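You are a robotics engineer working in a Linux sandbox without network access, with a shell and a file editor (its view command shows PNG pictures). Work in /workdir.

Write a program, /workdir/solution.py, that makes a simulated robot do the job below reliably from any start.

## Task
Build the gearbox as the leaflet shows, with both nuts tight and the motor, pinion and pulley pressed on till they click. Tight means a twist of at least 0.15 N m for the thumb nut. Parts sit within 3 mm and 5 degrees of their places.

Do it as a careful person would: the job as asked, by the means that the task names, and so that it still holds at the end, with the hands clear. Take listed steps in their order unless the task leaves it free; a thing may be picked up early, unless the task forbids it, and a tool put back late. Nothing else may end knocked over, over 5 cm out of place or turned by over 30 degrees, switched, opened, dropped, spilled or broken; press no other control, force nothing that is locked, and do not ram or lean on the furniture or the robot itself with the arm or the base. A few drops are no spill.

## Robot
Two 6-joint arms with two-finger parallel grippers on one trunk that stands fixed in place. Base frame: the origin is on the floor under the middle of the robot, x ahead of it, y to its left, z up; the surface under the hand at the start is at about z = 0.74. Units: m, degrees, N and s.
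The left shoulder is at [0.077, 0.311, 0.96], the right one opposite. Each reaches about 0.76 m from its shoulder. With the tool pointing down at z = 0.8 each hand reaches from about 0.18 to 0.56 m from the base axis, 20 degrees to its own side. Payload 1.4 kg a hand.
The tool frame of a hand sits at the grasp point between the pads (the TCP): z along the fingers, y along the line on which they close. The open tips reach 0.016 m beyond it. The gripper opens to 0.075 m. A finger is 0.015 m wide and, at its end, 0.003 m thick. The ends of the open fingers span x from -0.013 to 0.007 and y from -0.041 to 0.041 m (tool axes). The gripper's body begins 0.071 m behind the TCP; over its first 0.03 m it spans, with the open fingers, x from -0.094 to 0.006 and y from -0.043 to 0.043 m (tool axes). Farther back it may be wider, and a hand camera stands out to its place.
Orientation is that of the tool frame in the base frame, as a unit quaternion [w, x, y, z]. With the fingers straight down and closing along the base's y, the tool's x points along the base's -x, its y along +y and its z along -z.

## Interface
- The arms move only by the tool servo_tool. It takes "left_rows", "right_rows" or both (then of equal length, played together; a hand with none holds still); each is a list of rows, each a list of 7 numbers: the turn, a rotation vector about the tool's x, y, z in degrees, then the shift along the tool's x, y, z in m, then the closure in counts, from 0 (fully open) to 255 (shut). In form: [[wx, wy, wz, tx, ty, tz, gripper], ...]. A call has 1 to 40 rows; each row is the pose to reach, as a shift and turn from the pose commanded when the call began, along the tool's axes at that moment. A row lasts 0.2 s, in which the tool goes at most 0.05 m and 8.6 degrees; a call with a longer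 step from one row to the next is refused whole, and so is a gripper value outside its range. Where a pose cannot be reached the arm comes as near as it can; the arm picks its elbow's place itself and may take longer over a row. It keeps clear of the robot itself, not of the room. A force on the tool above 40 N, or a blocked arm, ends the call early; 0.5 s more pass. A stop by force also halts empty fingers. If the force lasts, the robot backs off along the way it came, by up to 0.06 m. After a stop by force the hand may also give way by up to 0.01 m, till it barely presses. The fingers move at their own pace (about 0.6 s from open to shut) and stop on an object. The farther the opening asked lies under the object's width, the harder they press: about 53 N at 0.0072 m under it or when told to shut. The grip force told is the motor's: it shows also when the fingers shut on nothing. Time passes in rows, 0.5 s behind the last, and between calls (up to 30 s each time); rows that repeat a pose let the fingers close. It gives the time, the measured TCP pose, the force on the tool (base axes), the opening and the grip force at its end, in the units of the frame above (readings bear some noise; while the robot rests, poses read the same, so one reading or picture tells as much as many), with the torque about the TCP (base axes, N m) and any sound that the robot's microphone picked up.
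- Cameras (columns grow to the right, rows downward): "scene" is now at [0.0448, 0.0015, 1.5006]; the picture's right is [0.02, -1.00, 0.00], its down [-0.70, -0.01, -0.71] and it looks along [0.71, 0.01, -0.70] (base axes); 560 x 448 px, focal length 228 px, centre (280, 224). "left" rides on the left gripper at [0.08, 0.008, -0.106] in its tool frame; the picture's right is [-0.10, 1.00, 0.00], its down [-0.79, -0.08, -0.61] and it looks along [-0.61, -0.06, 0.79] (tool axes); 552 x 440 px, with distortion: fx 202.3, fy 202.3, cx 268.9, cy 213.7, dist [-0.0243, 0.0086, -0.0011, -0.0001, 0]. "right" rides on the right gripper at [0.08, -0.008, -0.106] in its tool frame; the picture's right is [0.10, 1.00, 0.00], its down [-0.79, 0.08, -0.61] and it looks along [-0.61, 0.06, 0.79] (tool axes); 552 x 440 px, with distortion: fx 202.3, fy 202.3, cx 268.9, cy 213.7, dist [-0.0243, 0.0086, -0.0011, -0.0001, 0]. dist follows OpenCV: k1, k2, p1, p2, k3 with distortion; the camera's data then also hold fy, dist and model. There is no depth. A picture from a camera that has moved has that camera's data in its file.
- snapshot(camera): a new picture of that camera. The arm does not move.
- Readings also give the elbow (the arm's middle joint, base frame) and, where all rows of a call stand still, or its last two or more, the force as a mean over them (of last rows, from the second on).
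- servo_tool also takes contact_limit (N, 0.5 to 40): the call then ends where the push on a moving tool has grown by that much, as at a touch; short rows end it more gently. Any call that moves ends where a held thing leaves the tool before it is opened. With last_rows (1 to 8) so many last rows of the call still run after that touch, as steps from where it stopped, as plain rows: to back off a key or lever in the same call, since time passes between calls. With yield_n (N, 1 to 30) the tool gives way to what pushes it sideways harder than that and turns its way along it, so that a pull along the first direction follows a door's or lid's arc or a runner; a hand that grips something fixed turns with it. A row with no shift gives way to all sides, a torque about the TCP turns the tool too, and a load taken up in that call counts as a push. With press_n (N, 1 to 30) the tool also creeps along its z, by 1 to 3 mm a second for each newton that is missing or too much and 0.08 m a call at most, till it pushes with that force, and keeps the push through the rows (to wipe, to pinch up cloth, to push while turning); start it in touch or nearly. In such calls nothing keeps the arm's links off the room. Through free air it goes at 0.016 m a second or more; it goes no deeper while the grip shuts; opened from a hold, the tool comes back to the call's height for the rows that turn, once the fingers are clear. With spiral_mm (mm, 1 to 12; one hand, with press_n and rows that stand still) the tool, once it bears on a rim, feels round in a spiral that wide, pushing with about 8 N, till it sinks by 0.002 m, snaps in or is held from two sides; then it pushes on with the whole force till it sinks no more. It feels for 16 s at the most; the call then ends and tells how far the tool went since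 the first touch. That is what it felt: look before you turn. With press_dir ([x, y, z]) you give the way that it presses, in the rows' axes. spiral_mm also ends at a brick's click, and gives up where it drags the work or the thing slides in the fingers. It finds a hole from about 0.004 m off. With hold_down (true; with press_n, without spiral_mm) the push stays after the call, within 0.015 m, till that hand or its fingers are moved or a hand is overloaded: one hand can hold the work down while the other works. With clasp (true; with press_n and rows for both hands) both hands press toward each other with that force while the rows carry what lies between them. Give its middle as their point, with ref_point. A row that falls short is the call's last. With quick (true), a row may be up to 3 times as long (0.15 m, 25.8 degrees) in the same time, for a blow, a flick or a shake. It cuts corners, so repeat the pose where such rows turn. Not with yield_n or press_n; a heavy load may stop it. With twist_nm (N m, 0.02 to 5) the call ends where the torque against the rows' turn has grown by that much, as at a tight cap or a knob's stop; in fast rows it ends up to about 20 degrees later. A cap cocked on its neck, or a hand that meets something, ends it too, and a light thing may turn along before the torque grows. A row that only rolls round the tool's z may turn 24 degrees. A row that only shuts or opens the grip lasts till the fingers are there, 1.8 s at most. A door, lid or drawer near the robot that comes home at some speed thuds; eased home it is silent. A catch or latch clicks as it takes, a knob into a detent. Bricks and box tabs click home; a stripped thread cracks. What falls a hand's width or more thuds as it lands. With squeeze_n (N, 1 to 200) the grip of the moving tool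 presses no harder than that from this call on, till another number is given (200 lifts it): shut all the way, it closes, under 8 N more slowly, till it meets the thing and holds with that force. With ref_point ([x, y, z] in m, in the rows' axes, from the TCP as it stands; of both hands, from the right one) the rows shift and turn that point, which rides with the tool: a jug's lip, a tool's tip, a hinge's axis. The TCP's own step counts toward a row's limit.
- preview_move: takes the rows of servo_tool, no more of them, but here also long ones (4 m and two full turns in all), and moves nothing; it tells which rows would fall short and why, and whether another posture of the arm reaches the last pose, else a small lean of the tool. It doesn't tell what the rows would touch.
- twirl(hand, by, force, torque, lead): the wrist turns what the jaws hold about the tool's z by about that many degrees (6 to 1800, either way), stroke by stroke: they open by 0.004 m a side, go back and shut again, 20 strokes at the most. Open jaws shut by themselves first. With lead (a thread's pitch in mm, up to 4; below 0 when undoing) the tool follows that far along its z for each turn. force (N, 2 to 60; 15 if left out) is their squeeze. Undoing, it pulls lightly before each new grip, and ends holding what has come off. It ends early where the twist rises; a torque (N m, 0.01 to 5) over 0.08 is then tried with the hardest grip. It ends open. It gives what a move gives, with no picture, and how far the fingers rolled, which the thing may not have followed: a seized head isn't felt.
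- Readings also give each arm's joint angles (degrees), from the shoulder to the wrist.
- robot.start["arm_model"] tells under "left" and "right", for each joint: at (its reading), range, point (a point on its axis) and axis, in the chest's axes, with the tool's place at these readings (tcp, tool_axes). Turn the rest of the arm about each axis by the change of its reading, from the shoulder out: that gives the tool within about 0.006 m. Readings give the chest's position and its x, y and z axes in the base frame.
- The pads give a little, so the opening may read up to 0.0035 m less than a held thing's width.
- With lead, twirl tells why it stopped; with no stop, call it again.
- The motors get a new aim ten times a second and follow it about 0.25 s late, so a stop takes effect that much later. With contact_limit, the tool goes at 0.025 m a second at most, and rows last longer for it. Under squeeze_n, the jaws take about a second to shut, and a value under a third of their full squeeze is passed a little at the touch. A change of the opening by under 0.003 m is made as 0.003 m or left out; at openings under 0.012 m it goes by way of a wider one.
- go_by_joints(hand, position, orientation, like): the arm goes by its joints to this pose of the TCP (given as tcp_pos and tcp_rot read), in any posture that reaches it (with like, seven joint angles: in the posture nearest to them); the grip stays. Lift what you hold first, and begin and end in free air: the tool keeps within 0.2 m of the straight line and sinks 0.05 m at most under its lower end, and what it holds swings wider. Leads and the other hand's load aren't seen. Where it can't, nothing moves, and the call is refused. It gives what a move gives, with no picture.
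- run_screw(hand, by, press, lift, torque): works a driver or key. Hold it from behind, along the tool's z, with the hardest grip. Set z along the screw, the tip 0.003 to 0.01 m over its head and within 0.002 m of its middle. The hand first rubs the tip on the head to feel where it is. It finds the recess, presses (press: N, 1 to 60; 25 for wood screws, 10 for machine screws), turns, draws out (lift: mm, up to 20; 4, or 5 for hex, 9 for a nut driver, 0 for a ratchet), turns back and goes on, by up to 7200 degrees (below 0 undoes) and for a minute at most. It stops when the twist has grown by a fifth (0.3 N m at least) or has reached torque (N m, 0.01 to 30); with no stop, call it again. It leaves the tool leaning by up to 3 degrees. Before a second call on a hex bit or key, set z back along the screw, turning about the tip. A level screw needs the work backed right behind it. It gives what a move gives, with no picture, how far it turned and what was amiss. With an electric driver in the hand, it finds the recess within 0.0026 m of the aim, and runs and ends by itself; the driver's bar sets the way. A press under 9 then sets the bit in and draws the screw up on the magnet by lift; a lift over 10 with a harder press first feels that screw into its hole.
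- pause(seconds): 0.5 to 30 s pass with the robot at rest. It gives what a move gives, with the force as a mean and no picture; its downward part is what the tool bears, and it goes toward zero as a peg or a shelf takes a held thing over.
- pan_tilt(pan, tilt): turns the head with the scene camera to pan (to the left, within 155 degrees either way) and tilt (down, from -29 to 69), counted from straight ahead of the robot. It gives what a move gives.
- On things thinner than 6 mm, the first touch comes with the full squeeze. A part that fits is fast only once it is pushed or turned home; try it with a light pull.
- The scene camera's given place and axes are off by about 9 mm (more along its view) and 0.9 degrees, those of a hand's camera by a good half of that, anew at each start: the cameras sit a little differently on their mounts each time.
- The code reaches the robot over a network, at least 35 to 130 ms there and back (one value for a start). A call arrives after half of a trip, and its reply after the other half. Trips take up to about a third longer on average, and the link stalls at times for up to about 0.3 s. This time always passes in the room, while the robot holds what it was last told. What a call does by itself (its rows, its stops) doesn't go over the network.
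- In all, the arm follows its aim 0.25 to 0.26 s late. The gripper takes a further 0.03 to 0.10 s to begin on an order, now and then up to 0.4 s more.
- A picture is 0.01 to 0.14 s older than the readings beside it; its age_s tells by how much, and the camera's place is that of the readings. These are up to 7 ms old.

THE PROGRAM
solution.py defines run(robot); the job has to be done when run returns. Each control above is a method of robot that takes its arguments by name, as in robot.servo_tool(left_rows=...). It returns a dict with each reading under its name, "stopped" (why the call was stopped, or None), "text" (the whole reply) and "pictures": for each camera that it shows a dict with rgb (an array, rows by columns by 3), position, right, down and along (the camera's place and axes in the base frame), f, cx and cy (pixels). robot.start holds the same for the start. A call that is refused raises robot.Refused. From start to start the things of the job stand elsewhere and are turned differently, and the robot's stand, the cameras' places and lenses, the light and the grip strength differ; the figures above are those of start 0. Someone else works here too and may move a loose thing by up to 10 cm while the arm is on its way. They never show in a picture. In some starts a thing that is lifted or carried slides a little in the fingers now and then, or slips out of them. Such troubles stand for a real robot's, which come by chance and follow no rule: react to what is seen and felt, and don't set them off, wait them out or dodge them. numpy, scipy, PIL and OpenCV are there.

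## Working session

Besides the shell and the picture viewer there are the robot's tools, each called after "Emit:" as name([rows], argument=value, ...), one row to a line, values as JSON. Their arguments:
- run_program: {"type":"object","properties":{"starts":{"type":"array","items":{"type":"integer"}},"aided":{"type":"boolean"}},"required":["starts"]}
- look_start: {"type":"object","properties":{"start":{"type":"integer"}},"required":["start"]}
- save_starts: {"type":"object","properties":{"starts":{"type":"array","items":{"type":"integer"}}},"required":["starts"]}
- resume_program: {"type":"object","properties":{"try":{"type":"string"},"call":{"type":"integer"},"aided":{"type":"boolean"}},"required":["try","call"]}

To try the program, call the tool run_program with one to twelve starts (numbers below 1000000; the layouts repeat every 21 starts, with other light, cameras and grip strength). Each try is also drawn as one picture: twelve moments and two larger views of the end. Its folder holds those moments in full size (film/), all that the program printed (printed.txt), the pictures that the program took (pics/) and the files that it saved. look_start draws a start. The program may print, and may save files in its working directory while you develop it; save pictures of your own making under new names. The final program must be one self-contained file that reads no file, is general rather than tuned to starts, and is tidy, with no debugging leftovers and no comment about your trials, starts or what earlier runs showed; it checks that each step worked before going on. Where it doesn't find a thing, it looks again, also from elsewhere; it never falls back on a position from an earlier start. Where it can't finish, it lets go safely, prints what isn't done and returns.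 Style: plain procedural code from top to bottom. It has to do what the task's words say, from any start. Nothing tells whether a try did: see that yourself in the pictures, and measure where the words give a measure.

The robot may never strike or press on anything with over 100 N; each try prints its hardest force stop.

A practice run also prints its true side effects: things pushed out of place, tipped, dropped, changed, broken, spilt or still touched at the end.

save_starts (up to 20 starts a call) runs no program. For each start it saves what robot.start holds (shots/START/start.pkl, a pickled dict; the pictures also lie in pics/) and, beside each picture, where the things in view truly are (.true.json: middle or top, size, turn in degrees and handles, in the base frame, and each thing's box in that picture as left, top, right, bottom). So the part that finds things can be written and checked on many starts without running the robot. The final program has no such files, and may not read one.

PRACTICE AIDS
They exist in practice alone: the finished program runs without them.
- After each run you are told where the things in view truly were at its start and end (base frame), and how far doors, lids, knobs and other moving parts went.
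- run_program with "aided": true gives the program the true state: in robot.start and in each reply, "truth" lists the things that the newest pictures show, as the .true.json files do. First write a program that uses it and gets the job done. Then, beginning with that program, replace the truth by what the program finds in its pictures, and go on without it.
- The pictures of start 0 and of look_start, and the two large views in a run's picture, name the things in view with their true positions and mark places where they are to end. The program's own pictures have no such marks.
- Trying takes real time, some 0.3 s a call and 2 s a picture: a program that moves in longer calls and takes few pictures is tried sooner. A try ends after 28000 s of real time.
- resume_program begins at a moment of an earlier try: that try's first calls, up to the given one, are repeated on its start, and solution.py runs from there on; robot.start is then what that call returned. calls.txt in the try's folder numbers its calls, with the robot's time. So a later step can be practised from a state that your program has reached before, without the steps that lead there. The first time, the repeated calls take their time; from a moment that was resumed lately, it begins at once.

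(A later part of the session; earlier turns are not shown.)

View /tmp/a.png

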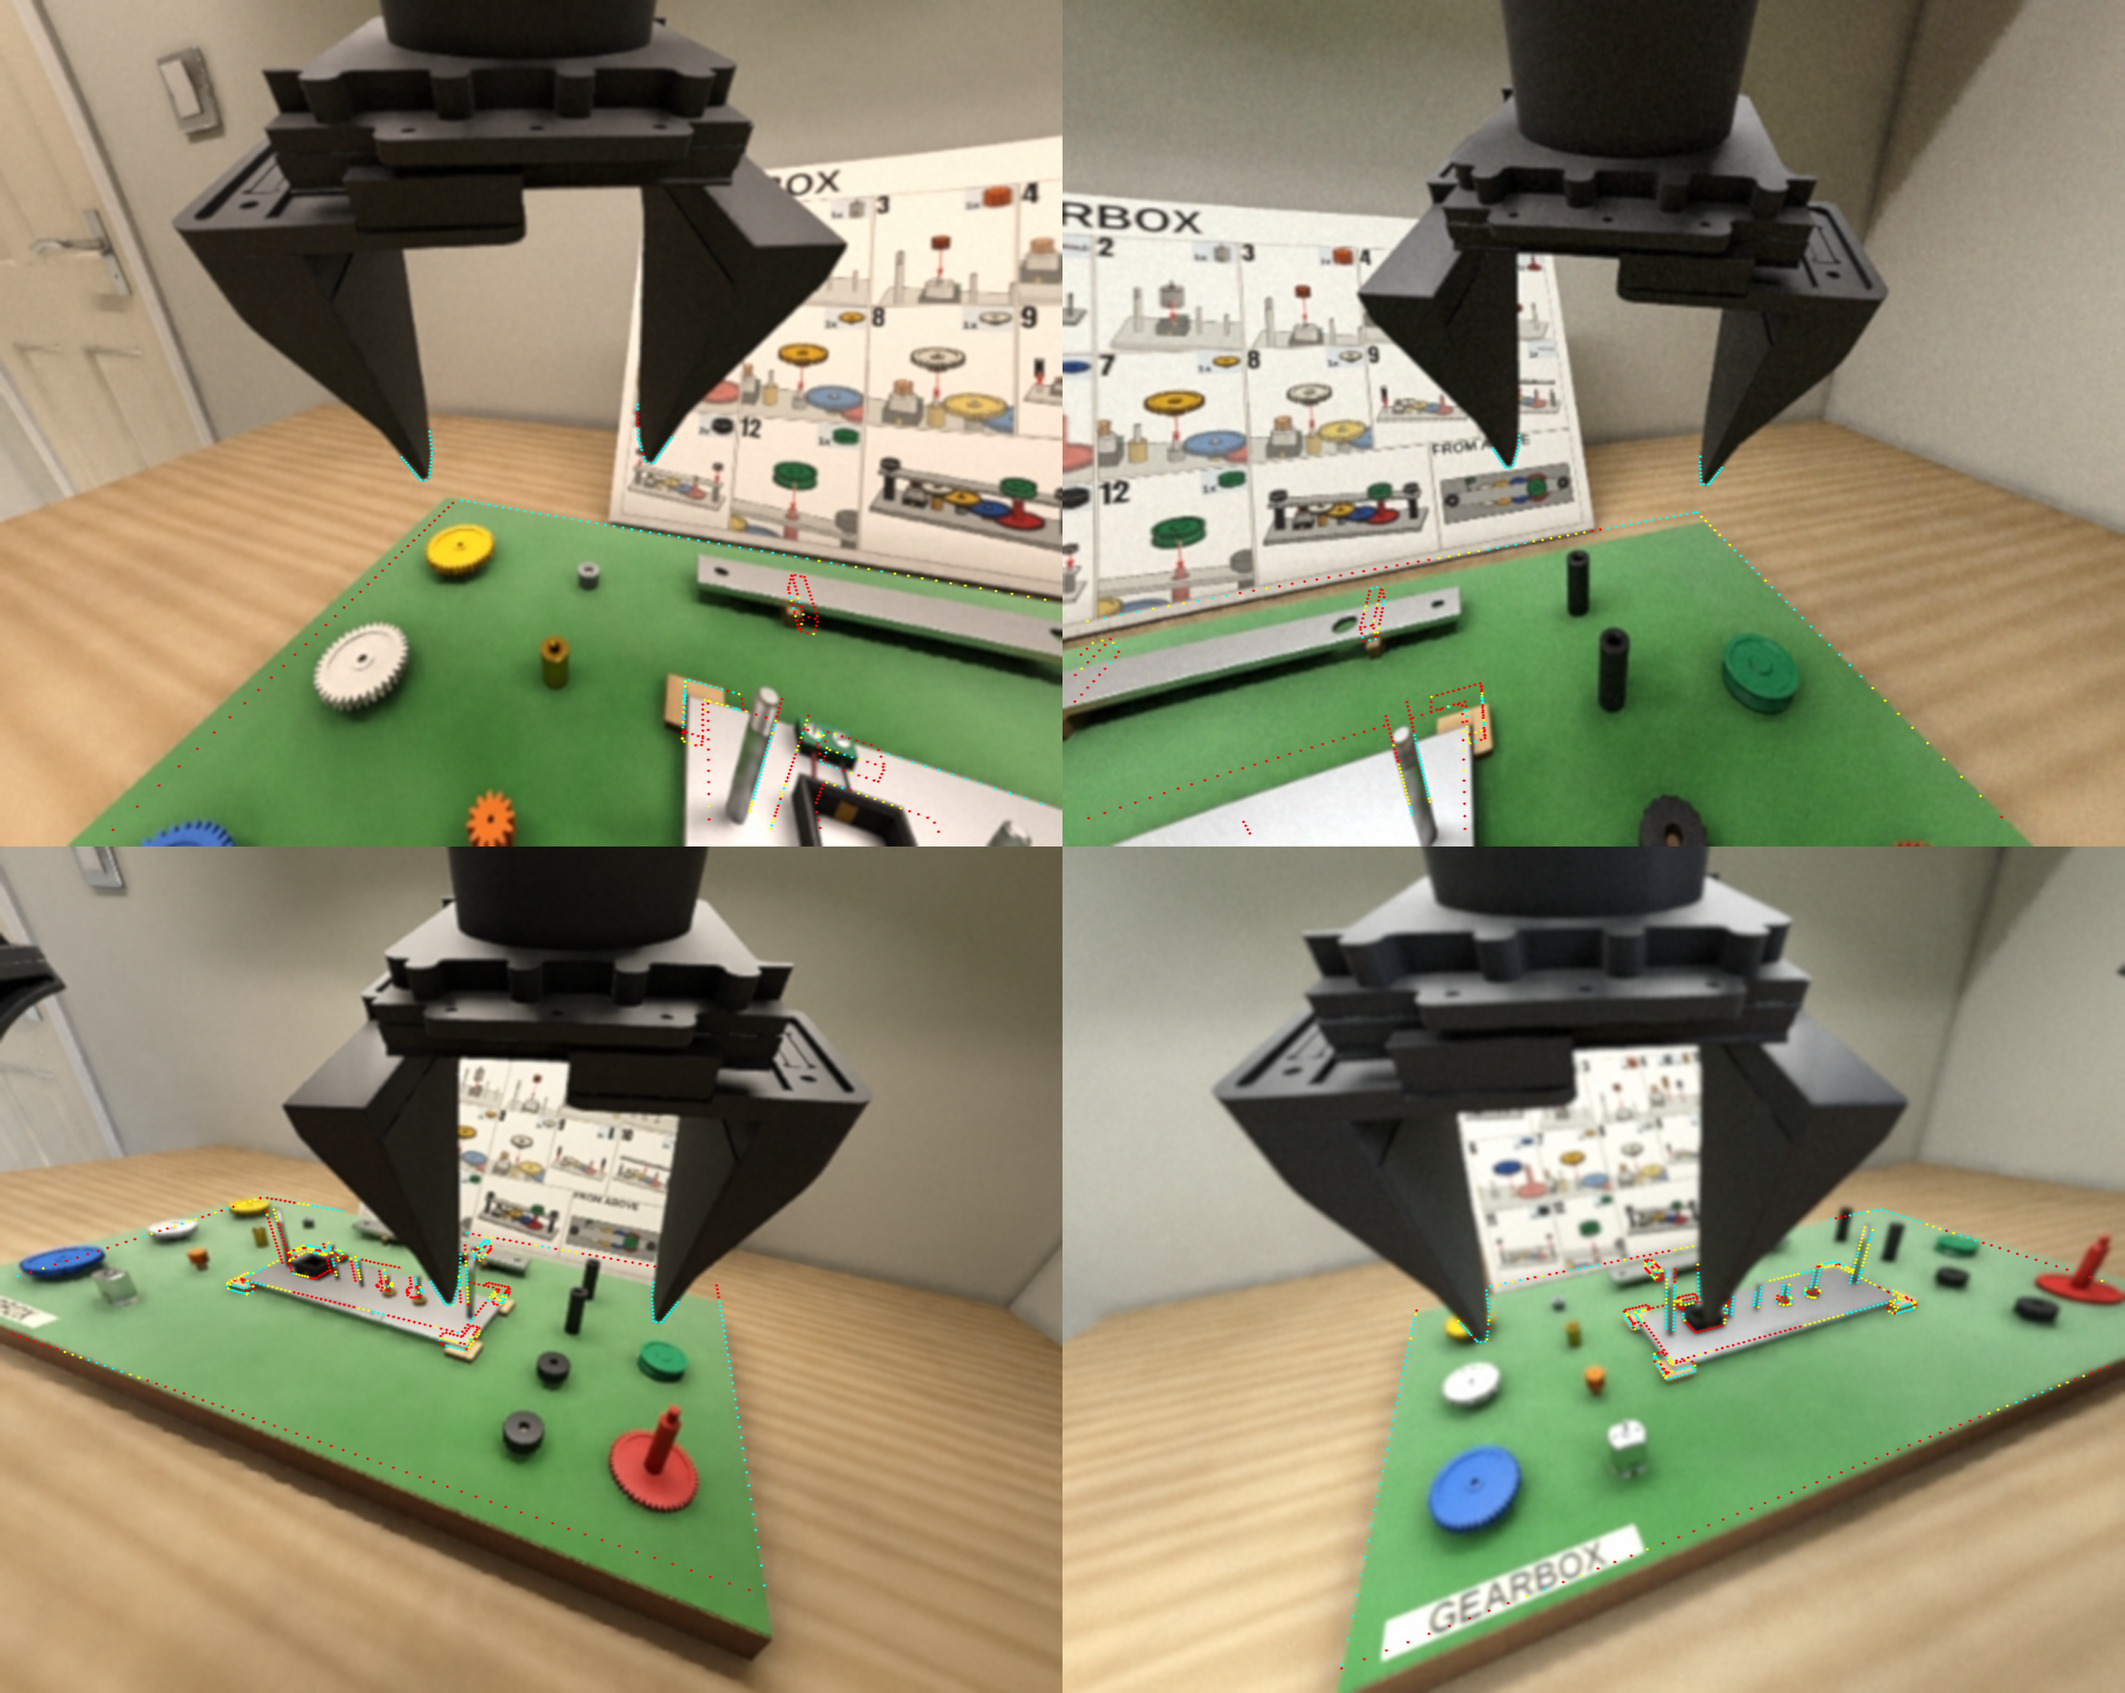

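```bash
cd /workdir; cat src/a_shapes.py src/b_state.py
```

```text
"""Builds the gearbox of the leaflet.

Lengths are in millimetres. The bench frame sits on the middle of the green board, x away
from the robot, y to its left, z up. One Kalman filter holds the poses of the board, the
plate, the parts and the cameras, and the errors of the joints; every picture corrects it by
fitting the edges of the known shapes.
"""
from contextlib import suppress

import cv2
import numpy as np
from scipy.spatial import ConvexHull
from scipy.spatial.transform import Rotation

HANDS = ("left", "right")
SIDE = {"left": 1, "right": -1}
OTHER = {"left": "right", "right": "left"}
ARM_FRAMES = [*HANDS, *((hand, side) for hand in HANDS for side in (-1, 1))]
UP = np.array([0.0, 0.0, 1.0])


# ---------------------------------------------------------------- poses and shapes

def turn(vector):
    return cv2.Rodrigues(np.asarray(vector, float))[0]


def turn_vector(rotation):
    return Rotation.from_matrix(rotation[:3, :3]).as_rotvec()


def pose(place=(0, 0, 0), rotation=np.eye(3)):
    matrix = np.eye(4)
    matrix[:3, :3], matrix[:3, 3] = rotation, place
    return matrix


def yawed(degrees):
    return pose(rotation=turn(UP * np.radians(degrees)))


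def heading_of(place):
    return np.degrees(np.arctan2(-place[0, 1], place[1, 1]))


def tipping_of(place):
    return np.degrees(np.arccos(np.clip(place[2, 2], -1, 1)))


def inverse(matrix):
    return pose(-matrix[:3, 3] @ matrix[:3, :3], matrix[:3, :3].T)


def difference(place, other):
    return np.r_[place[:3, 3] - other[:3, 3], turn_vector(place @ inverse(other))]


def carried(matrix, points):
    return np.asarray(points, float) @ matrix[:3, :3].T + matrix[:3, 3]


def cross_matrix(vector):
    x, y, z = vector
    return np.array([[0, -z, y], [z, 0, -x], [-y, x, 0]])


def unit(vectors):
    return vectors / (np.linalg.norm(vectors, axis=-1, keepdims=True) + 1e-12)


def solid(corners, stuff, edges="tbs", rough=1.0):
    """A convex solid; edges names those that pictures show well: top, bottom, sides."""
    corners = np.array(corners, float)
    hull = ConvexHull(corners)
    planes, face = np.unique(hull.equations.round(5), axis=0, return_inverse=True)
    low, high = corners.min(0), corners.max(0)
    lines, ribs = [], []
    for i, (triangle, neighbours) in enumerate(zip(hull.simplices, hull.neighbors)):
        for k, j in enumerate(neighbours):
            a, b = triangle[k - 1], triangle[k - 2]
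            heights = corners[[a, b], 2]
            kind = "t" if heights.min() == high[2] else "b" if heights.max() == low[2] else "s"
            if face[i] < face[j]:
                ribs.append(corners[[a, b]])
                if kind in edges:
                    lines.append((a, b, face[i], face[j], "tbs".index(kind)))
    middle = (low + high) / 2
    radius = np.linalg.norm(corners - middle, axis=1).max()
    step = max(1.5, radius / 12)
    ribs = np.vstack([np.linspace(a, b, int(np.linalg.norm(b - a) / step) + 2) for a, b in ribs])
    ribs = ribs[np.unique((ribs / step).round(), axis=0, return_index=True)[1]]
    return dict(corners=corners, ribs=ribs, planes=planes, lines=np.array(lines, int).reshape(-1, 5),
                stuff=stuff, rough=rough, middle=middle, half=(high - low) / 2, radius=radius)


def prism(outline, low, high, *looks):
    return solid([(x, y, z) for x, y in outline for z in (low, high)], *looks)


def box(x, y, half_x, half_y, *rest):
    return prism([(x + i * half_x, y + j * half_y) for i in (-1, 1) for j in (-1, 1)], *rest)


def circle(radius, count=24):
    angles = (np.arange(count) + 0.5) * 2 * np.pi / count
    return radius * np.c_[np.cos(angles), np.sin(angles)]


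def rod(y, radius, *rest):
    return prism(circle(radius * 1.006) + (0, y), *rest)


def double_gear(radius, stuff):
    return [rod(0, radius, 9, 14, stuff, "tbs", 1.6), rod(0, 6.6, 0, 9, stuff, "bs", 1.6)]


# The lowest corner and the middle of a pad, in tool axes.
TIP = np.array([6.7, 0, 16])
PAD = np.array([1.2, 0, 11])


def finger(side):
    """Tip and root of a finger in tool axes, with the pad at y = 0."""
    tip = [(6.7, 0, 16), (6.7, 2.85, 16), (-4.3, 0, 16), (-4.3, 2.6, 16)]
    waist = [(6.9, 0, -6), (6.9, 6.6, -6), (-24.5, 0, -6), (-24.5, 6.6, -6)]
    root = [(7, 0, -66), (7, 22, -47), (7, 22, -66), (-51, 0, -35), (-51, 9, -35),
            (-94, 0, -51), (-94, 10, -51), (-94, 0, -66), (-94, 10, -66)]
    return [solid(np.multiply(tip + waist, (1, side, 1)), "finger", "ts"),
            solid(np.multiply(waist + root, (1, side, 1)), "hand", "")]


def palm(side):
    camera = pose((80, 8 * side, -106), turn((0, -0.66, 0)))
    return [box(-44, 0, 50, 52, -101, -62, "hand", ""),
            prism(circle(34, 12) + (-43, 0), -215, -101, "hand", ""),
            solid(carried(camera, box(0, 0, 15, 15, -28, 0, "")["corners"]), "lens", ""),
            box(35, 4 * side, 45, 10, -128, -106, "lens", "")]


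def board():
    solids = [box(0, 0, 145, 300, -25, 0, "board", "t"),
              prism(circle(4.1) + (-35, 165), 0, 8, "wood", ""),
              box(-132, 231, 7.5, 57, 0, 0.2, "label", "")]
    for i in (-1, 1):
        solids.append(box(100, 2.5 + i * 60, 14.75, 3, 0, 10, "wood"))
        for j in (-1, 1):
            solids.append(box(-5 + i * 39.5, 2.5 + j * 104.5, 3.4, 10.9, 0, 6, "wood"))
            solids.append(box(-5 + i * 28.6, 2.5 + j * 111.9, 7.5, 3.4, 0, 6, "wood"))
    return solids


PILLAR, POCKET, AXLE_1, AXLE_2, AXLE_3, AXLE_4 = 92.5, 62.5, 38.5, 12.5, -15.5, -45.5


def plate():
    return [box(0, 0, 34.7, 107.1, 0, 8, "metal", "t"),
            box(0, POCKET, 10.4, 12.9, 8, 21, "black"),
            box(27.3, POCKET, 3.1, 7.9, 8, 16, "terminal"),
            rod(PILLAR, 3, 8, 64, "steel", "s"), rod(-PILLAR, 3, 8, 64, "steel", "s"),
            rod(AXLE_1, 2, 8, 42, "steel", "s"), rod(AXLE_2, 2, 8, 34, "steel", "s"),
            rod(AXLE_3, 2, 11, 26, "steel", "s"), rod(AXLE_4, 2, 12, 33, "steel", "s"),
            rod(AXLE_3, 5.9, 8, 11, "brass"), rod(AXLE_4, 5.9, 8, 12, "brass")]


def part_shapes():
    """Each part stands upright on its own origin."""
    can = np.clip(circle(10, 32), (-10, -7.5), (10, 7.5))
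    sleeve = [rod(0, 7, 0, 40, "black")]
    nut = [rod(0, 11.8, 4, 14, "black"), rod(0, 7.5, 0, 4, "black", "bs")]
    holes = [rod(y, radius, 4.9, 5.05, "hole", "t") for y, radius in ((PILLAR, 3.6), (-PILLAR, 3.6), (AXLE_4, 6))]
    return {
        "motor": [prism(can, 0, 23.5, "mirror", "bs"), prism(can, 23.5, 24, "chrome", "t"),
                  rod(0, 1, 24, 34, "steel", "s")],
        "pinion": [rod(0, 6.6, 0, 10, "orange", "tbs", 1.6)],
        "long spacer": [rod(0, 6, 0, 19, "brass")],
        "short spacer": [rod(0, 6, 0, 11, "grey")],
        "red gear": [rod(0, 24.5, 0, 5, "red", "tbs", 1.6), rod(0, 5.4, 5, 41, "red", "ts"),
                     rod(0, 3, 41, 50, "red", "ts")],
        "blue gear": double_gear(22.5, "blue"),
        "yellow gear": double_gear(20.3, "yellow"),
        "white gear": double_gear(18.3, "white"),
        "first sleeve": sleeve,
        "second sleeve": sleeve,
        "bridge": [box(0, 0, 11, 104.4, 0, 5, "metal", "t"), *holes],
        "first nut": nut,
        "second nut": nut,
        "pulley": [rod(0, 17.8, 9, 12, "teal", "t"), rod(0, 15, 3, 9, "teal", ""),
                   rod(0, 17.8, 0, 3, "teal", "b")],
    }


SHAPES = part_shapes()

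# width: between the pads; low: the fingertips' height on the part; y, seat: its place on the
# plate; entry: the height at which it meets its pin; pressed: whether it has to click home.
PARTS = {
    "motor": dict(width=15, low=16, y=POCKET, seat=8, entry=21, pressed=True),
    "pinion": dict(width=12.5, low=2.5, y=POCKET, seat=35, entry=42, pressed=True),
    "long spacer": dict(width=12, low=9, y=AXLE_1, seat=8, entry=44),
    "short spacer": dict(width=12, low=3, y=AXLE_2, seat=8, entry=36),
    "red gear": dict(width=11, low=25, y=AXLE_4, seat=12, entry=35),
    "blue gear": dict(width=45, low=6.5, y=AXLE_3, seat=11, entry=28),
    "yellow gear": dict(width=41, low=6.5, y=AXLE_2, seat=19, entry=36),
    "white gear": dict(width=37, low=6.5, y=AXLE_1, seat=27, entry=44),
    "first sleeve": dict(width=14, low=24, y=PILLAR, seat=8, entry=64),
    "second sleeve": dict(width=14, low=24, y=-PILLAR, seat=8, entry=64),
    "bridge": dict(width=22, low=-3, y=0, seat=48, entry=64),
    "first nut": dict(width=24, low=5, y=PILLAR, seat=53, entry=64),
    "second nut": dict(width=24, low=5, y=-PILLAR, seat=53, entry=64),
    "pulley": dict(width=36, low=2, y=AXLE_4, seat=54, entry=62, pressed=True),
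}
NUTS = ("first nut", "second nut")
PITCH = 1.0

# The degrees by which each part may lie tipped over, and the parts whose two ends are alike.
RESTS = dict.fromkeys(PARTS, (0, 90))
RESTS.update({"red gear": (0, 115.5), "blue gear": (0, 30, 90, 180), "yellow gear": (0, 33, 90, 180),
              "white gear": (0, 38, 90, 180), "bridge": (0,),
              "first nut": (0, 90, 180), "second nut": (0, 90, 180)})
EITHER_WAY = ("pinion", "long spacer", "short spacer", "first sleeve", "second sleeve", "pulley")


def corners_of(name):
    return np.vstack([shape["corners"] for shape in SHAPES[name]])


def height_of(name):
    return corners_of(name)[:, 2].max()


def middle_of(name, place):
    return carried(place, (0, 0, height_of(name) / 2))


def steady_angle(name):
    """The tipping from which a part is sure to fall back on its foot."""
    corners, shapes = corners_of(name), SHAPES[name]
    centre = np.average([s["middle"][2] for s in shapes], weights=[s["half"].prod() for s in shapes])
    return 0.6 * np.degrees(np.arctan2(corners[corners[:, 2] == 0, 1].max(), centre))


def resting(name, rotation):
    """A part's pose when it is turned so, with its middle over the origin and touching the ground."""
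    x, y, _ = middle_of(name, pose(rotation=rotation))
    return pose((-x, -y, -(corners_of(name) @ rotation[2]).min()), rotation)


# ---------------------------------------------------------------- arms

JOINTS = [0, 1, 3, 4, 5, 6]
ELBOW, STRETCHED = 2, np.radians(16)
arms = {}


def set_up_arm(hand, start):
    model = start["arm_model"][hand]
    u, _, vt = np.linalg.svd(np.array(model["tool_axes"]).T)
    chest = np.array(start["chest position"])
    arms[hand] = dict(axes=unit(np.array(model["axis"], float)[JOINTS]),
                      points=(np.array(model["point"])[JOINTS] + chest) * 1000,
                      zero=np.radians(model["at"])[JOINTS],
                      limits=np.radians(model["range"])[JOINTS],
                      tool=pose((model["tcp"] + chest) * 1000, u @ vt))
    arms[hand]["limits"][ELBOW, 0] = STRETCHED + 0.02


def forward(hand, angles):
    """The tool's pose in the base frame, and each joint's twist (shift at the origin, turn)."""
    arm, link, axes, points = arms[hand], np.eye(4), [], []
    for axis, point, angle in zip(arm["axes"], arm["points"], angles - arm["zero"]):
        axes.append(link[:3, :3] @ axis)
        points.append(link[:3, :3] @ point + link[:3, 3])
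        rotation = turn(axis * angle)
        link = link @ pose(point - rotation @ point, rotation)
    return link @ arm["tool"], np.vstack([np.cross(points, axes).T, np.transpose(axes)])


def backward(hand, goal, angles):
    """Joint angles near the given ones for a tool pose in the base frame, and the miss."""
    for _ in range(25):
        tool, twists = forward(hand, angles)
        twists[:3] -= cross_matrix(tool[:3, 3]) @ twists[3:]
        twists[3:] *= 300
        miss = difference(goal, tool) * np.repeat([1, 300], 3)
        if np.abs(miss).max() < 0.005:
            break
        normal, pull = twists.T @ twists + np.eye(6), twists.T @ miss
        if angles[ELBOW] + np.linalg.solve(normal, pull)[ELBOW] < STRETCHED:
            normal[ELBOW], pull[ELBOW] = np.eye(6)[ELBOW], STRETCHED - angles[ELBOW]
        step = np.linalg.solve(normal, pull)
        angles = angles + step / max(1, np.abs(step).max() / 0.4)
    return angles, np.linalg.norm(miss)


# ---------------------------------------------------------------- the filter

frames = {}
belief = dict(covariance=np.zeros((0, 0)))
SAG = np.radians(0.15)


def spread(shift, degrees):
    return np.r_[np.broadcast_to(shift, 3), np.radians(np.broadcast_to(degrees, 3))]


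def new_slot(sigmas):
    old = belief["covariance"]
    belief["covariance"] = np.diag(np.r_[np.zeros(len(old)), np.square(sigmas)])
    belief["covariance"][:len(old), :len(old)] = old
    return slice(len(old), len(old) + len(sigmas))


def set_frame(name, parent, local, sigmas, solids=None):
    """Adds a frame, or starts its estimate afresh."""
    frame = frames.setdefault(name, dict(solids=[]))
    if "slot" not in frame:
        frame["slot"] = new_slot(sigmas)
    frame.update(parent=parent, local=local, solids=frame["solids"] if solids is None else solids)
    belief["covariance"][frame["slot"]] = 0
    belief["covariance"][:, frame["slot"]] = 0
    doubt(name, sigmas)


def doubt(name, sigmas):
    slot = frames[name]["slot"]
    belief["covariance"][slot, slot] += np.diag(np.square(sigmas))


def set_up_hand(hand, start):
    set_up_arm(hand, start)
    slot = new_slot([np.radians(2)] * 6 + [SAG] * 6)
    frames[hand] = dict(parent="base", slot=slot, errors=np.zeros(12), solids=palm(SIDE[hand]))
    for side in (-1, 1):
        frames[hand, side] = dict(parent=hand, solids=finger(side))
    read_arm(hand, start)
    mount = inverse(read_pose(hand, start)) @ camera_pose(start["pictures"][hand])
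    set_up_camera(hand, hand, mount, 1)


def set_up_camera(camera, parent, mount, looseness):
    """A camera's place is least certain along its view."""
    set_frame(camera + " camera", parent, mount, looseness * spread(3.3, 0.4))
    slot, depth = frames[camera + " camera"]["slot"], np.r_[7 * looseness * mount[:3, 2], 0, 0, 0]
    belief["covariance"][slot, slot] += np.outer(depth, depth)


def read_pose(hand, reply):
    rotation = Rotation.from_quat(np.roll(reply[hand + "_tcp_rot"], -1)).as_matrix()
    return pose(np.array(reply[hand + "_tcp_pos"]) * 1000, rotation)


def camera_pose(picture):
    u, _, vt = np.linalg.svd(np.array([picture[k] for k in ("right", "down", "along")]).T)
    return pose(np.array(picture["position"]) * 1000, u @ vt)


def read_arm(hand, reply):
    """Takes in a reading. The part of the joint errors that hangs on the posture fades."""
    arm, frame = arms[hand], frames[hand]
    rough = np.radians(reply[hand + "_joint angles"])[JOINTS]
    angles = backward(hand, read_pose(hand, reply), rough)[0]
    kept = np.exp(-np.linalg.norm(angles - arm.get("angles", angles)) / 0.6)
    slot = slice(frame["slot"].start + 6, frame["slot"].stop)
    covariance = belief["covariance"]
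    covariance[slot] *= kept
    covariance[:, slot] *= kept
    covariance[slot, slot] += np.eye(6) * SAG ** 2 * (1 - kept ** 2)
    frame["errors"] = frame["errors"] * np.repeat([1, kept], 6)
    arm.update(angles=angles, gap=reply[hand + "_finger_gap"] * 1000)
    for side in (-1, 1):
        frames[hand, side]["local"] = pose((0, side * arm["gap"] / 2, 0))


def joint_errors(hand):
    return frames[hand]["errors"].reshape(2, 6).sum(0)


def located(name):
    """A frame's pose on the bench, and how it twists with the filter's state."""
    if name is None:
        return np.eye(4), np.zeros((6, len(belief["covariance"])))
    frame = frames[name]
    parent, twists = located(frame["parent"])
    if name in HANDS:
        local, own = forward(name, arms[name]["angles"] + joint_errors(name))
        twists[:, frame["slot"]] = np.tile(own_twists(parent, parent) @ own, 2)
    else:
        local = frame["local"]
        if "slot" in frame:
            twists[:, frame["slot"]] = own_twists(parent, parent @ local)
    return parent @ local, twists


def own_twists(parent, child):
    twists = np.kron(np.eye(2), parent[:3, :3])
    twists[:3, 3:] = cross_matrix(child[:3, 3]) @ parent[:3, :3]
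    return twists


def where(name, seen_from=None):
    return inverse(located(seen_from)[0]) @ located(name)[0]


def nudge(change):
    for name, frame in frames.items():
        if name in HANDS:
            frame["errors"] = frame["errors"] + change[frame["slot"]]
        elif "slot" in frame:
            step, local = change[frame["slot"]], frame["local"]
            frame["local"] = pose(local[:3, 3] + step[:3], turn(step[3:]) @ local[:3, :3])


def relative(name, other):
    """A frame's pose in another, and how that pose changes with the filter's state."""
    (child, child_twists), (parent, parent_twists) = located(name), located(other)
    slopes = np.linalg.solve(own_twists(parent, child), child_twists - parent_twists)
    return inverse(parent) @ child, slopes


def attach(name, parent):
    local, slopes = relative(name, parent)
    change = np.eye(len(belief["covariance"]))
    change[frames[name]["slot"]] = slopes
    belief["covariance"] = change @ belief["covariance"] @ change.T
    frames[name].update(parent=parent, local=local)


def constrain(name, other, goal, sigmas):
    """Tells the filter that a frame lies at that pose in another, where the sigmas are finite."""
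    local, slopes = relative(name, other)
    miss = difference(goal, local)
    told = np.isfinite(sigmas)
    slopes, covariance = slopes[told], belief["covariance"]
    expected = slopes @ covariance @ slopes.T + np.diag(np.square(sigmas[told]))
    gain = np.linalg.solve(expected, slopes @ covariance).T
    belief["covariance"] = covariance - gain @ expected @ gain.T
    nudge(gain @ miss[told])


def remembered():
    return {name: dict(frame) for name, frame in frames.items()}, belief["covariance"].copy()


def recall(memory):
    frames.clear()
    frames.update({name: dict(frame) for name, frame in memory[0].items()})
    belief["covariance"] = memory[1].copy()


def load_of(hand):
    return [name for name in PARTS if frames[name]["parent"] == hand]


def lose(name):
    frames[name].update(parent=None, solids=[])


def known(name):
    return bool(frames[name]["solids"])


def seat_of(name):
    return where("plate") @ pose((0, PARTS[name]["y"], PARTS[name]["seat"]))


def offset_of(name):
    """How far a part's foot is from its seat."""
    return where(name)[:3, 3] - seat_of(name)[:3, 3]


def tipped_over(name):
    return tipping_of(where(name)) > 20


def standing(name):
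    """A part's place, with its turn only if that matters."""
    place = where(name)
    turned = name in ("bridge", "motor") and not tipped_over(name)
    return pose(place[:3, 3]) @ yawed(heading_of(place) if turned else 0)
```

```bash
cd /workdir; cat src/c_vision.py
```

```text
# ---------------------------------------------------------------- pictures

# log(red / green), log(blue / green) and log(brightness / the board's) of each stuff: on
# upright faces, which mirror the green board, on top faces, and the spread of both.
COLOURS = {
    "room": ((0.08, -0.17, 0.2), (0.08, -0.17, 0.2), (0.08, 0.13, 0.5)),
    "finger": ((0.02, -0.17, -1.05), (0.02, -0.17, -1.05), (0.08, 0.12, 0.35)),
    "board": ((0.3, -0.41, -0.6), (-0.34, -0.44, 0.0), (0.11, 0.13, 0.25)),
    "label": ((0.02, -0.16, 0.25), (0.02, -0.16, 0.25), (0.08, 0.13, 0.6)),
    "wood": ((0.15, -0.45, -0.3), (0.15, -0.35, 0.3), (0.09, 0.15, 0.4)),
    "metal": ((-0.1, -0.2, -0.1), (0.02, -0.04, 0.33), (0.07, 0.08, 0.22)),
    "steel": ((-0.05, -0.17, -0.1), (0.0, -0.05, 0.3), (0.1, 0.14, 0.5)),
    "mirror": ((-0.28, -0.45, -0.4), (0.0, -0.03, 0.5), (0.17, 0.18, 0.3)),
    "chrome": ((-0.1, -0.2, -0.1), (0.02, -0.04, 0.1), (0.08, 0.09, 0.6)),
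    "hole": ((-0.1, -0.2, -0.4), (-0.1, -0.2, -0.4), (0.25, 0.25, 0.6)),
    "terminal": ((-0.4, -0.25, -0.7), (-0.4, -0.25, -0.7), (0.3, 0.15, 0.6)),
    "black": ((-0.15, -0.25, -1.35), (0.02, -0.04, -0.5), (0.12, 0.12, 0.33)),
    "grey": ((-0.12, -0.16, -0.45), (-0.03, -0.05, 0.2), (0.07, 0.08, 0.22)),
    "white": ((0.0, -0.1, 0.05), (0.0, -0.02, 0.6), (0.05, 0.07, 0.25)),
    "brass": ((-0.03, -1.15, -0.6), (0.18, -0.9, -0.15), (0.13, 0.33, 0.28)),
    "yellow": ((0.2, -1.2, -0.4), (0.11, -1.2, 0.3), (0.08, 0.24, 0.3)),
    "orange": ((0.62, -0.8, -0.8), (0.5, -0.66, 0.1), (0.16, 0.16, 0.3)),
    "red": ((1.15, -0.23, -0.7), (1.02, -0.1, -0.28), (0.27, 0.11, 0.3)),
    "blue": ((-0.43, 0.43, -0.55), (-0.43, 0.47, -0.05), (0.14, 0.13, 0.3)),
    "teal": ((-0.72, -0.41, -0.84), (-0.8, -0.37, -0.25), (0.17, 0.09, 0.35)),
}


def tints(light):
    """The measures of COLOURS, from linear light."""
    levels = 255 * np.maximum(light, 0) ** 0.45 + 12
    red, green, blue = np.moveaxis(np.log(levels), -1, 0)
    return np.stack([red - green, blue - green, np.log(levels.mean(-1))], -1)


def likeness(tint, stuff, top):
    mean, sigma = COLOURS[stuff][top], COLOURS[stuff][2]
    return 1 / (1 + (np.square((tint - mean) / sigma).sum(-1) / 8) ** 2)


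def make_view(camera, picture):
    light = cv2.GaussianBlur((picture["rgb"] / 255).astype(np.float32) ** 2.2, (0, 0), 0.6)
    tint = tints(light)
    green = (tint[..., 0] < -0.13) & (tint[..., 1] < -0.2) & (tint[..., 0] - tint[..., 1] > -0.15)
    tint[..., 2] -= np.median(tint[green, 2]) if green.any() else 0
    return dict(frame=camera + " camera", light=light, tint=tint, green=green,
                focal=np.array([picture["f"], picture.get("fy", picture["f"])]),
                centre=np.array([picture["cx"], picture["cy"]]),
                lens=np.array(picture.get("dist", np.zeros(5)), float))


def distorted(view, flat):
    k1, k2, p1, p2, k3 = view["lens"]
    x, y = flat[..., 0], flat[..., 1]
    r2 = np.minimum(x * x + y * y, 4)
    k = 1 + r2 * (k1 + r2 * (k2 + r2 * k3))
    return np.stack([x * k + 2 * p1 * x * y + p2 * (r2 + 2 * x * x),
                     y * k + 2 * p2 * x * y + p1 * (r2 + 2 * y * y)], -1)


def project(view, eye, points):
    seen = (points - eye[:3, 3]) @ eye[:3, :3]
    flat = seen[..., :2] / np.maximum(seen[..., 2:], 1)
    return distorted(view, flat) * view["focal"] + view["centre"]


def rays(view, eye, pixels):
    flat = goal = (pixels - view["centre"]) / view["focal"]
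    for _ in range(4):
        flat = flat + goal - distorted(view, flat)
    return unit(np.c_[flat, np.ones(len(flat))] @ eye[:3, :3].T)


def in_picture(view, pixels, margin=6):
    size = np.array(view["green"].shape[::-1])
    return ((pixels > margin) & (pixels < size - 1 - margin)).all(-1)


def scenery(left_out=()):
    """All solids, each with its frame's name and pose."""
    return [(name, place, shape) for name, frame in frames.items()
            if frame["solids"] and name not in left_out
            for place in [where(name)] for shape in frame["solids"]]


def obstacles(*left_out):
    """The solids on the bench, the board first, without the hands and what they hold."""
    held = [name for name, frame in frames.items() if frame["parent"] in HANDS]
    return scenery((*HANDS, *held, *left_out))


def cast(origin, directions, solids, swell=0.0):
    """Distance, solid number and face normal of each ray's first hit."""
    depth, hit = np.full(len(directions), np.inf), np.full(len(directions), -1)
    normal = np.zeros_like(directions)
    for number, (_, place, shape) in enumerate(solids):
        offset = carried(place, shape["middle"]) - origin
        outside = offset @ offset - (shape["radius"] + 4) ** 2
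        near = np.flatnonzero(directions @ offset > (np.sqrt(outside) if outside > 0 else -np.inf))
        if not len(near) or (shape["stuff"] == "lens" and outside < 0):
            continue
        normals = shape["planes"][:, :3] @ place[:3, :3].T
        margin = 2.5 if shape["stuff"] == "hand" else swell
        height = normals @ (origin - place[:3, 3]) + shape["planes"][:, 3] - margin
        slope = directions[near] @ normals.T + 1e-12
        entries = np.where(slope < 0, -height / slope, -np.inf)
        entry = entries.max(1)
        leave = np.where(slope > 0, -height / slope, np.inf).min(1)
        first = (0 < entry) & (entry < np.minimum(leave, depth[near]))
        depth[near[first]], hit[near[first]] = entry[first], number
        normal[near[first]] = normals[entries[first].argmax(1)]
    return depth, hit, normal


def subset(table, kept):
    return {key: column[kept] for key, column in table.items()}


def outline_points(shape, eye, focal):
    """Points, directions and stretch numbers along the edges that a solid shows to the eye."""
    planes, lines = shape["planes"], shape["lines"]
    front = planes[:, :3] @ eye + planes[:, 3] > 0
    sharp = (planes[lines[:, 2], :3] * planes[lines[:, 3], :3]).sum(1) < 0.6
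    one, two = front[lines[:, 2]], front[lines[:, 3]]
    lines = lines[(one != two) | (one & sharp & (shape["stuff"] != "finger"))]
    starts = shape["corners"][lines[:, 0]]
    spans = shape["corners"][lines[:, 1]] - starts
    step = min(np.linalg.norm(eye - shape["middle"]), 300) / focal * (2 + shape["radius"] / 100)
    ends = np.cumsum(np.r_[0, np.linalg.norm(spans, axis=1)])
    marks = np.arange(step / 2, ends[-1], step)
    line = np.searchsorted(ends, marks) - 1
    share = (marks - ends[line]) / (ends[line + 1] - ends[line])
    x, y, _ = ((starts + spans / 2 - shape["middle"]) / shape["half"]).T
    stretch = 4 * lines[:, 4] + 2 * (x + 0.9 * y > 0) + (y > 0.9 * x)
    return starts[line] + share[:, None] * spans[line], unit(spans)[line], stretch[line]


def expected_edges(view, solids):
    """The edge points that should show in the picture, with what lies on either side."""
    eye, pieces = where(view["frame"]), []
    for number, (_, place, shape) in enumerate(solids):
        local, along, stretch = outline_points(shape, carried(inverse(place), eye[:3, 3]),
                                               view["focal"][0])
        pieces.append((local, carried(place, local), along @ place[:3, :3].T,
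                       np.full(len(local), number), 12 * number + stretch))
    edges = dict(zip(("local", "point", "along", "solid", "stretch"),
                     map(np.concatenate, zip(*pieces))))
    edges["pixel"] = project(view, eye, edges["point"])
    sight = edges["point"] - eye[:3, 3]
    edges = subset(edges, in_picture(view, edges["pixel"]) & (sight @ eye[:3, 2] > 20))
    sight = edges["point"] - eye[:3, 3]
    depth = cast(eye[:3, 3], unit(sight), solids, -0.2)[0]
    edges = subset(edges, depth > np.linalg.norm(sight, axis=1) - 0.4)
    along = unit(project(view, eye, edges["point"] + 0.1 * edges["along"]) - edges["pixel"])
    edges["across"] = along[:, ::-1] * (1, -1)
    beside = [edges["pixel"] + s * edges["across"] for s in (-0.7, 0.7, -2.2, 2.2)]
    _, hit, normal = cast(eye[:3, 3], rays(view, eye, np.vstack(beside)), solids)
    stuff = np.array([shape["stuff"] for _, _, shape in solids] + ["room"])[hit].reshape(4, -1)
    normal = normal.reshape(4, -1, 3)
    edges["stuff"], edges["top"] = stuff[:2].T, normal[:2, :, 2].T > 0.7
    edges["clean"] = (stuff[:2] == stuff[2:]).all(0)
    edges["frame"] = np.array([list(frames).index(name) for name, _, _ in solids])[edges["solid"]]
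    rough = np.array([shape["rough"] for _, _, shape in solids])[edges["solid"]]
    edges["rough"] = np.hypot(rough, 60 / np.linalg.norm(edges["point"] - eye[:3, 3], axis=1))
    dark = np.isin(stuff[:2], ("black", "finger")).all(0)
    marked = (stuff[0] != stuff[1]) | ((normal[0] * normal[1]).sum(1) < 0.6)
    return subset(edges, marked & ~dark & ~np.isin(stuff, ("hand", "lens")).any(0))


def sampled(image, pixels):
    pixels = pixels.astype(np.float32)
    return cv2.remap(image, pixels[..., 0], pixels[..., 1], cv2.INTER_CUBIC,
                     borderMode=cv2.BORDER_REPLICATE)


def find_edges(view, edges, reach):
    """For each expected point, the offsets of the three likeliest edges across it."""
    widest = int(reach.max() + 3)
    offsets = np.arange(-widest, widest + 0.1, 0.5)
    across = edges["across"]
    line = edges["pixel"][:, None] + offsets[:, None] * across[:, None]
    aside = 0.8 * across[:, None, ::-1] * (1, -1)
    profile = (sampled(view["light"], line + aside) + sampled(view["light"], line - aside)) / 2
    slope = np.linalg.norm(profile[:, 2:] - profile[:, :-2], axis=2)
    before, peak, after = slope[:, 2:-4], slope[:, 3:-3], slope[:, 4:-2]
    offsets = offsets[4:-4]
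    score = peak * 115 / (np.abs(profile[:, 4:-4]).mean(2) + 0.01) ** 0.55
    score *= (peak > before) & (peak >= after) & (np.abs(offsets) <= reach[:, None])
    colours = np.array([[COLOURS[stuff] for stuff in pair] for pair in edges["stuff"]])
    means = np.where(edges["top"][..., None], colours[:, :, 1], colours[:, :, 0])
    sigma = np.linalg.norm(np.hypot(colours[:, :, 2], np.ptp(colours[:, :, :2], axis=2) / 2), axis=1)
    contrast = (means[:, 1] - means[:, 0]) / sigma
    strength = np.square(contrast).sum(1, keepdims=True)
    tint = tints(profile)
    shown = ((tint[:, 8:] - tint[:, :-8]) * (contrast / sigma)[:, None]).sum(2) / (strength + 1e-6)
    score *= np.where(strength > 4, np.clip((shown - 0.08) / 0.3, 0, 1), 1)
    best = np.argsort(-score, axis=1)[:, :3]
    found = offsets + 0.25 * (before - after) / np.minimum(before - 2 * peak + after, -1e-9)
    found, score = np.take_along_axis(found, best, 1), np.take_along_axis(score, best, 1)
    return np.where((score > 0.3 * score[:, :1]) & (score > 4), found, 1e3)


def edge_slopes(view, edges):
    """Where the edge points now fall, across their edges, and how that hangs on the state."""
    eye, eye_twists = located(view["frame"])
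    moved = np.zeros(len(edges["frame"]))
    slopes = np.zeros((len(moved), len(belief["covariance"])))
    for number in np.unique(edges["frame"]):
        own = edges["frame"] == number
        place, twists = located(list(frames)[number])
        points, across = carried(place, edges["local"][own]), edges["across"][own]
        moved[own] = ((project(view, eye, points) - edges["pixel"][own]) * across).sum(1)
        seen = (points - eye[:3, 3]) @ eye[:3, :3]
        pull = across * view["focal"] / seen[:, 2:]
        pull = np.c_[pull, -(pull * seen[:, :2]).sum(1) / seen[:, 2]] @ eye[:3, :3].T
        slopes[own] = np.c_[pull, np.cross(points, pull)] @ (twists - eye_twists)
    return moved, slopes


def fit(view, first_step=None, earlier=False):
    """Corrects the filter by a picture, and notes its edge points with their misses in pixels."""
    prior = posterior = belief["covariance"]
    change = np.zeros(len(prior)) if first_step is None else first_step
    nudge(change)
    for widest in (8, 5, 3, 1.7, 1, 0.5):
        edges = expected_edges(view, scenery(ARM_FRAMES) + view["hands"] if earlier else scenery())
        if not len(edges["frame"]):
            miss = np.zeros(0)
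            break
        slopes = edge_slopes(view, edges)[1]
        sigma = np.sqrt(((slopes @ prior) * slopes).sum(1) + 0.25)
        if sigma.max() < 0.7 * widest:
            continue
        sigma = np.minimum(sigma, widest)
        found = find_edges(view, edges, 2.5 * sigma + 1.7)
        scale = sigma * edges["rough"]
        trust = np.where(edges["clean"], 1, 0.25) * weights_of(edges) / scale ** 2
        trust[(sigma > 2.5) & ~np.isin(edges["stuff"], ("board", "finger")).any(1)] *= 0.2
        for slack in (2, 1.5, 1, 1, 1):
            moved, slopes = edge_slopes(view, edges)
            misses = moved[:, None] - found
            miss = misses[np.arange(len(misses)), np.abs(misses).argmin(1)]
            weight = trust / (1 + (miss / (scale * slack)) ** 2) ** 2
            information = slopes.T @ (slopes * weight[:, None])
            posterior = np.linalg.solve(np.eye(len(prior)) + prior @ information, prior)
            step = posterior @ (information @ change - slopes.T @ (weight * miss)) - change
            nudge(step)
            change = change + step
    belief["covariance"] = (posterior + posterior.T) / 2
    view.update(eye=where(view["frame"]), edges=dict(edges, miss=miss / edges["rough"]))


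def weights_of(edges):
    """Points along one stretch of an edge share their errors, and so count for less."""
    _, stretch, count = np.unique(edges["stretch"], return_inverse=True, return_counts=True)
    return 1 / (1 + count[stretch] / 10)


def edges_of(view, *names):
    numbers = [list(frames).index(name) for name in names]
    return subset(view["edges"], np.isin(view["edges"]["frame"], numbers))


def agreement(views, *names):
    """The share of some frames' edge points that the pictures bear out, and their number."""
    tables = [edges_of(view, *names) for view in views]
    borne = sum(weights_of(edges) @ (np.abs(edges["miss"]) < 0.7) for edges in tables)
    total = sum(weights_of(edges).sum() for edges in tables)
    return borne / max(total, 1e-6), sum(len(edges["miss"]) for edges in tables)


def likeliest_step(views, name, sigmas):
    """Of many changes of a part's pose, the one under which most of its edges show."""
    draws = np.random.default_rng(0).normal(size=(4000, 6)) * np.linspace(0, 1.3, 4000)[:, None]
    slot, shown, weights = frames[name]["slot"], [], []
    for view in views:
        edges = edges_of(view, name)
        if len(edges["miss"]):
            moved, slopes = edge_slopes(view, edges)
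            moved = moved + (draws * sigmas) @ slopes[:, slot].T
            found = find_edges(view, edges, np.minimum(2.5 * moved.std(0) + 3, 40))
            misses = np.abs(moved[..., None] - found).min(2)
            shown.append(1 / (1 + (misses / 1.5 / edges["rough"]) ** 2))
            weights.append(weights_of(edges))
    support = np.average(np.hstack(shown), 1, np.hstack(weights))
    step = np.zeros(len(belief["covariance"]))
    step[slot] = sigmas * draws[np.argmax(support - 0.01 * np.square(draws) @ (sigmas > 0))]
    return step


def best_shift(image, template):
    """By how many pixels a template fits best off the middle of an image."""
    match = cv2.matchTemplate(image.astype(np.float32), template.astype(np.float32), cv2.TM_CCOEFF_NORMED)
    return np.array(cv2.minMaxLoc(match)[3]) - np.array(match.shape[::-1]) // 2


def board_mark(view):
    """A point of the board, and the pixel at which the green of the picture puts it."""
    eye, green, solids = where(view["frame"]), view["green"][::4, ::4], scenery()
    pixels = np.argwhere(np.ones_like(green))[:, ::-1] * 4.0
    sight = rays(view, eye, pixels)
    depth, hit, _ = cast(eye[:3, 3], sight, solids)
    expected = np.flatnonzero(hit == 0) if (hit == 0).any() else np.zeros(1, int)
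    spot = expected[np.argmin(np.square(pixels[expected] - pixels[expected].mean(0)).sum(1))]
    shift = 4 * best_shift(green, (hit == 0).reshape(green.shape)[10:-10, 10:-10])
    return "board", eye[:3, 3] + min(depth[spot], 500) * sight[spot], pixels[spot] + shift


def finger_mark(view, name):
    """A fingertip, and the pixel at which the dark wedge in the picture puts it."""
    eye, place = where(view["frame"]), where(name)
    pixel = project(view, eye, carried(place, TIP))
    window = np.argwhere(np.ones((41, 41)))[:, ::-1] + pixel.round() - 20
    hit = cast(eye[:3, 3], rays(view, eye, window), [(name, place, shape) for shape in finger(name[1])])[1]
    dark = -np.minimum(view["tint"][..., 2], -0.3)
    around = cv2.getRectSubPix(dark.astype(np.float32), (101, 101), tuple(pixel.round()))
    return name, TIP, pixel + best_shift(around, (hit >= 0).reshape(41, 41))


def coarse_step(view, fingers=()):
    """The change of state that lays the board and the fingers roughly over their pictures."""
    names, points, pixels = zip(board_mark(view), *(finger_mark(view, name) for name in fingers))
    marks = dict(frame=np.repeat([list(frames).index(name) for name in names], 2),
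                 local=np.repeat(points, 2, 0), pixel=np.repeat(pixels, 2, 0),
                 across=np.tile(np.eye(2), (len(names), 1)))
    moved, slopes = edge_slopes(view, marks)
    gain = belief["covariance"] @ slopes.T
    return -gain @ np.linalg.solve(slopes @ gain + np.eye(len(moved)), moved)
```

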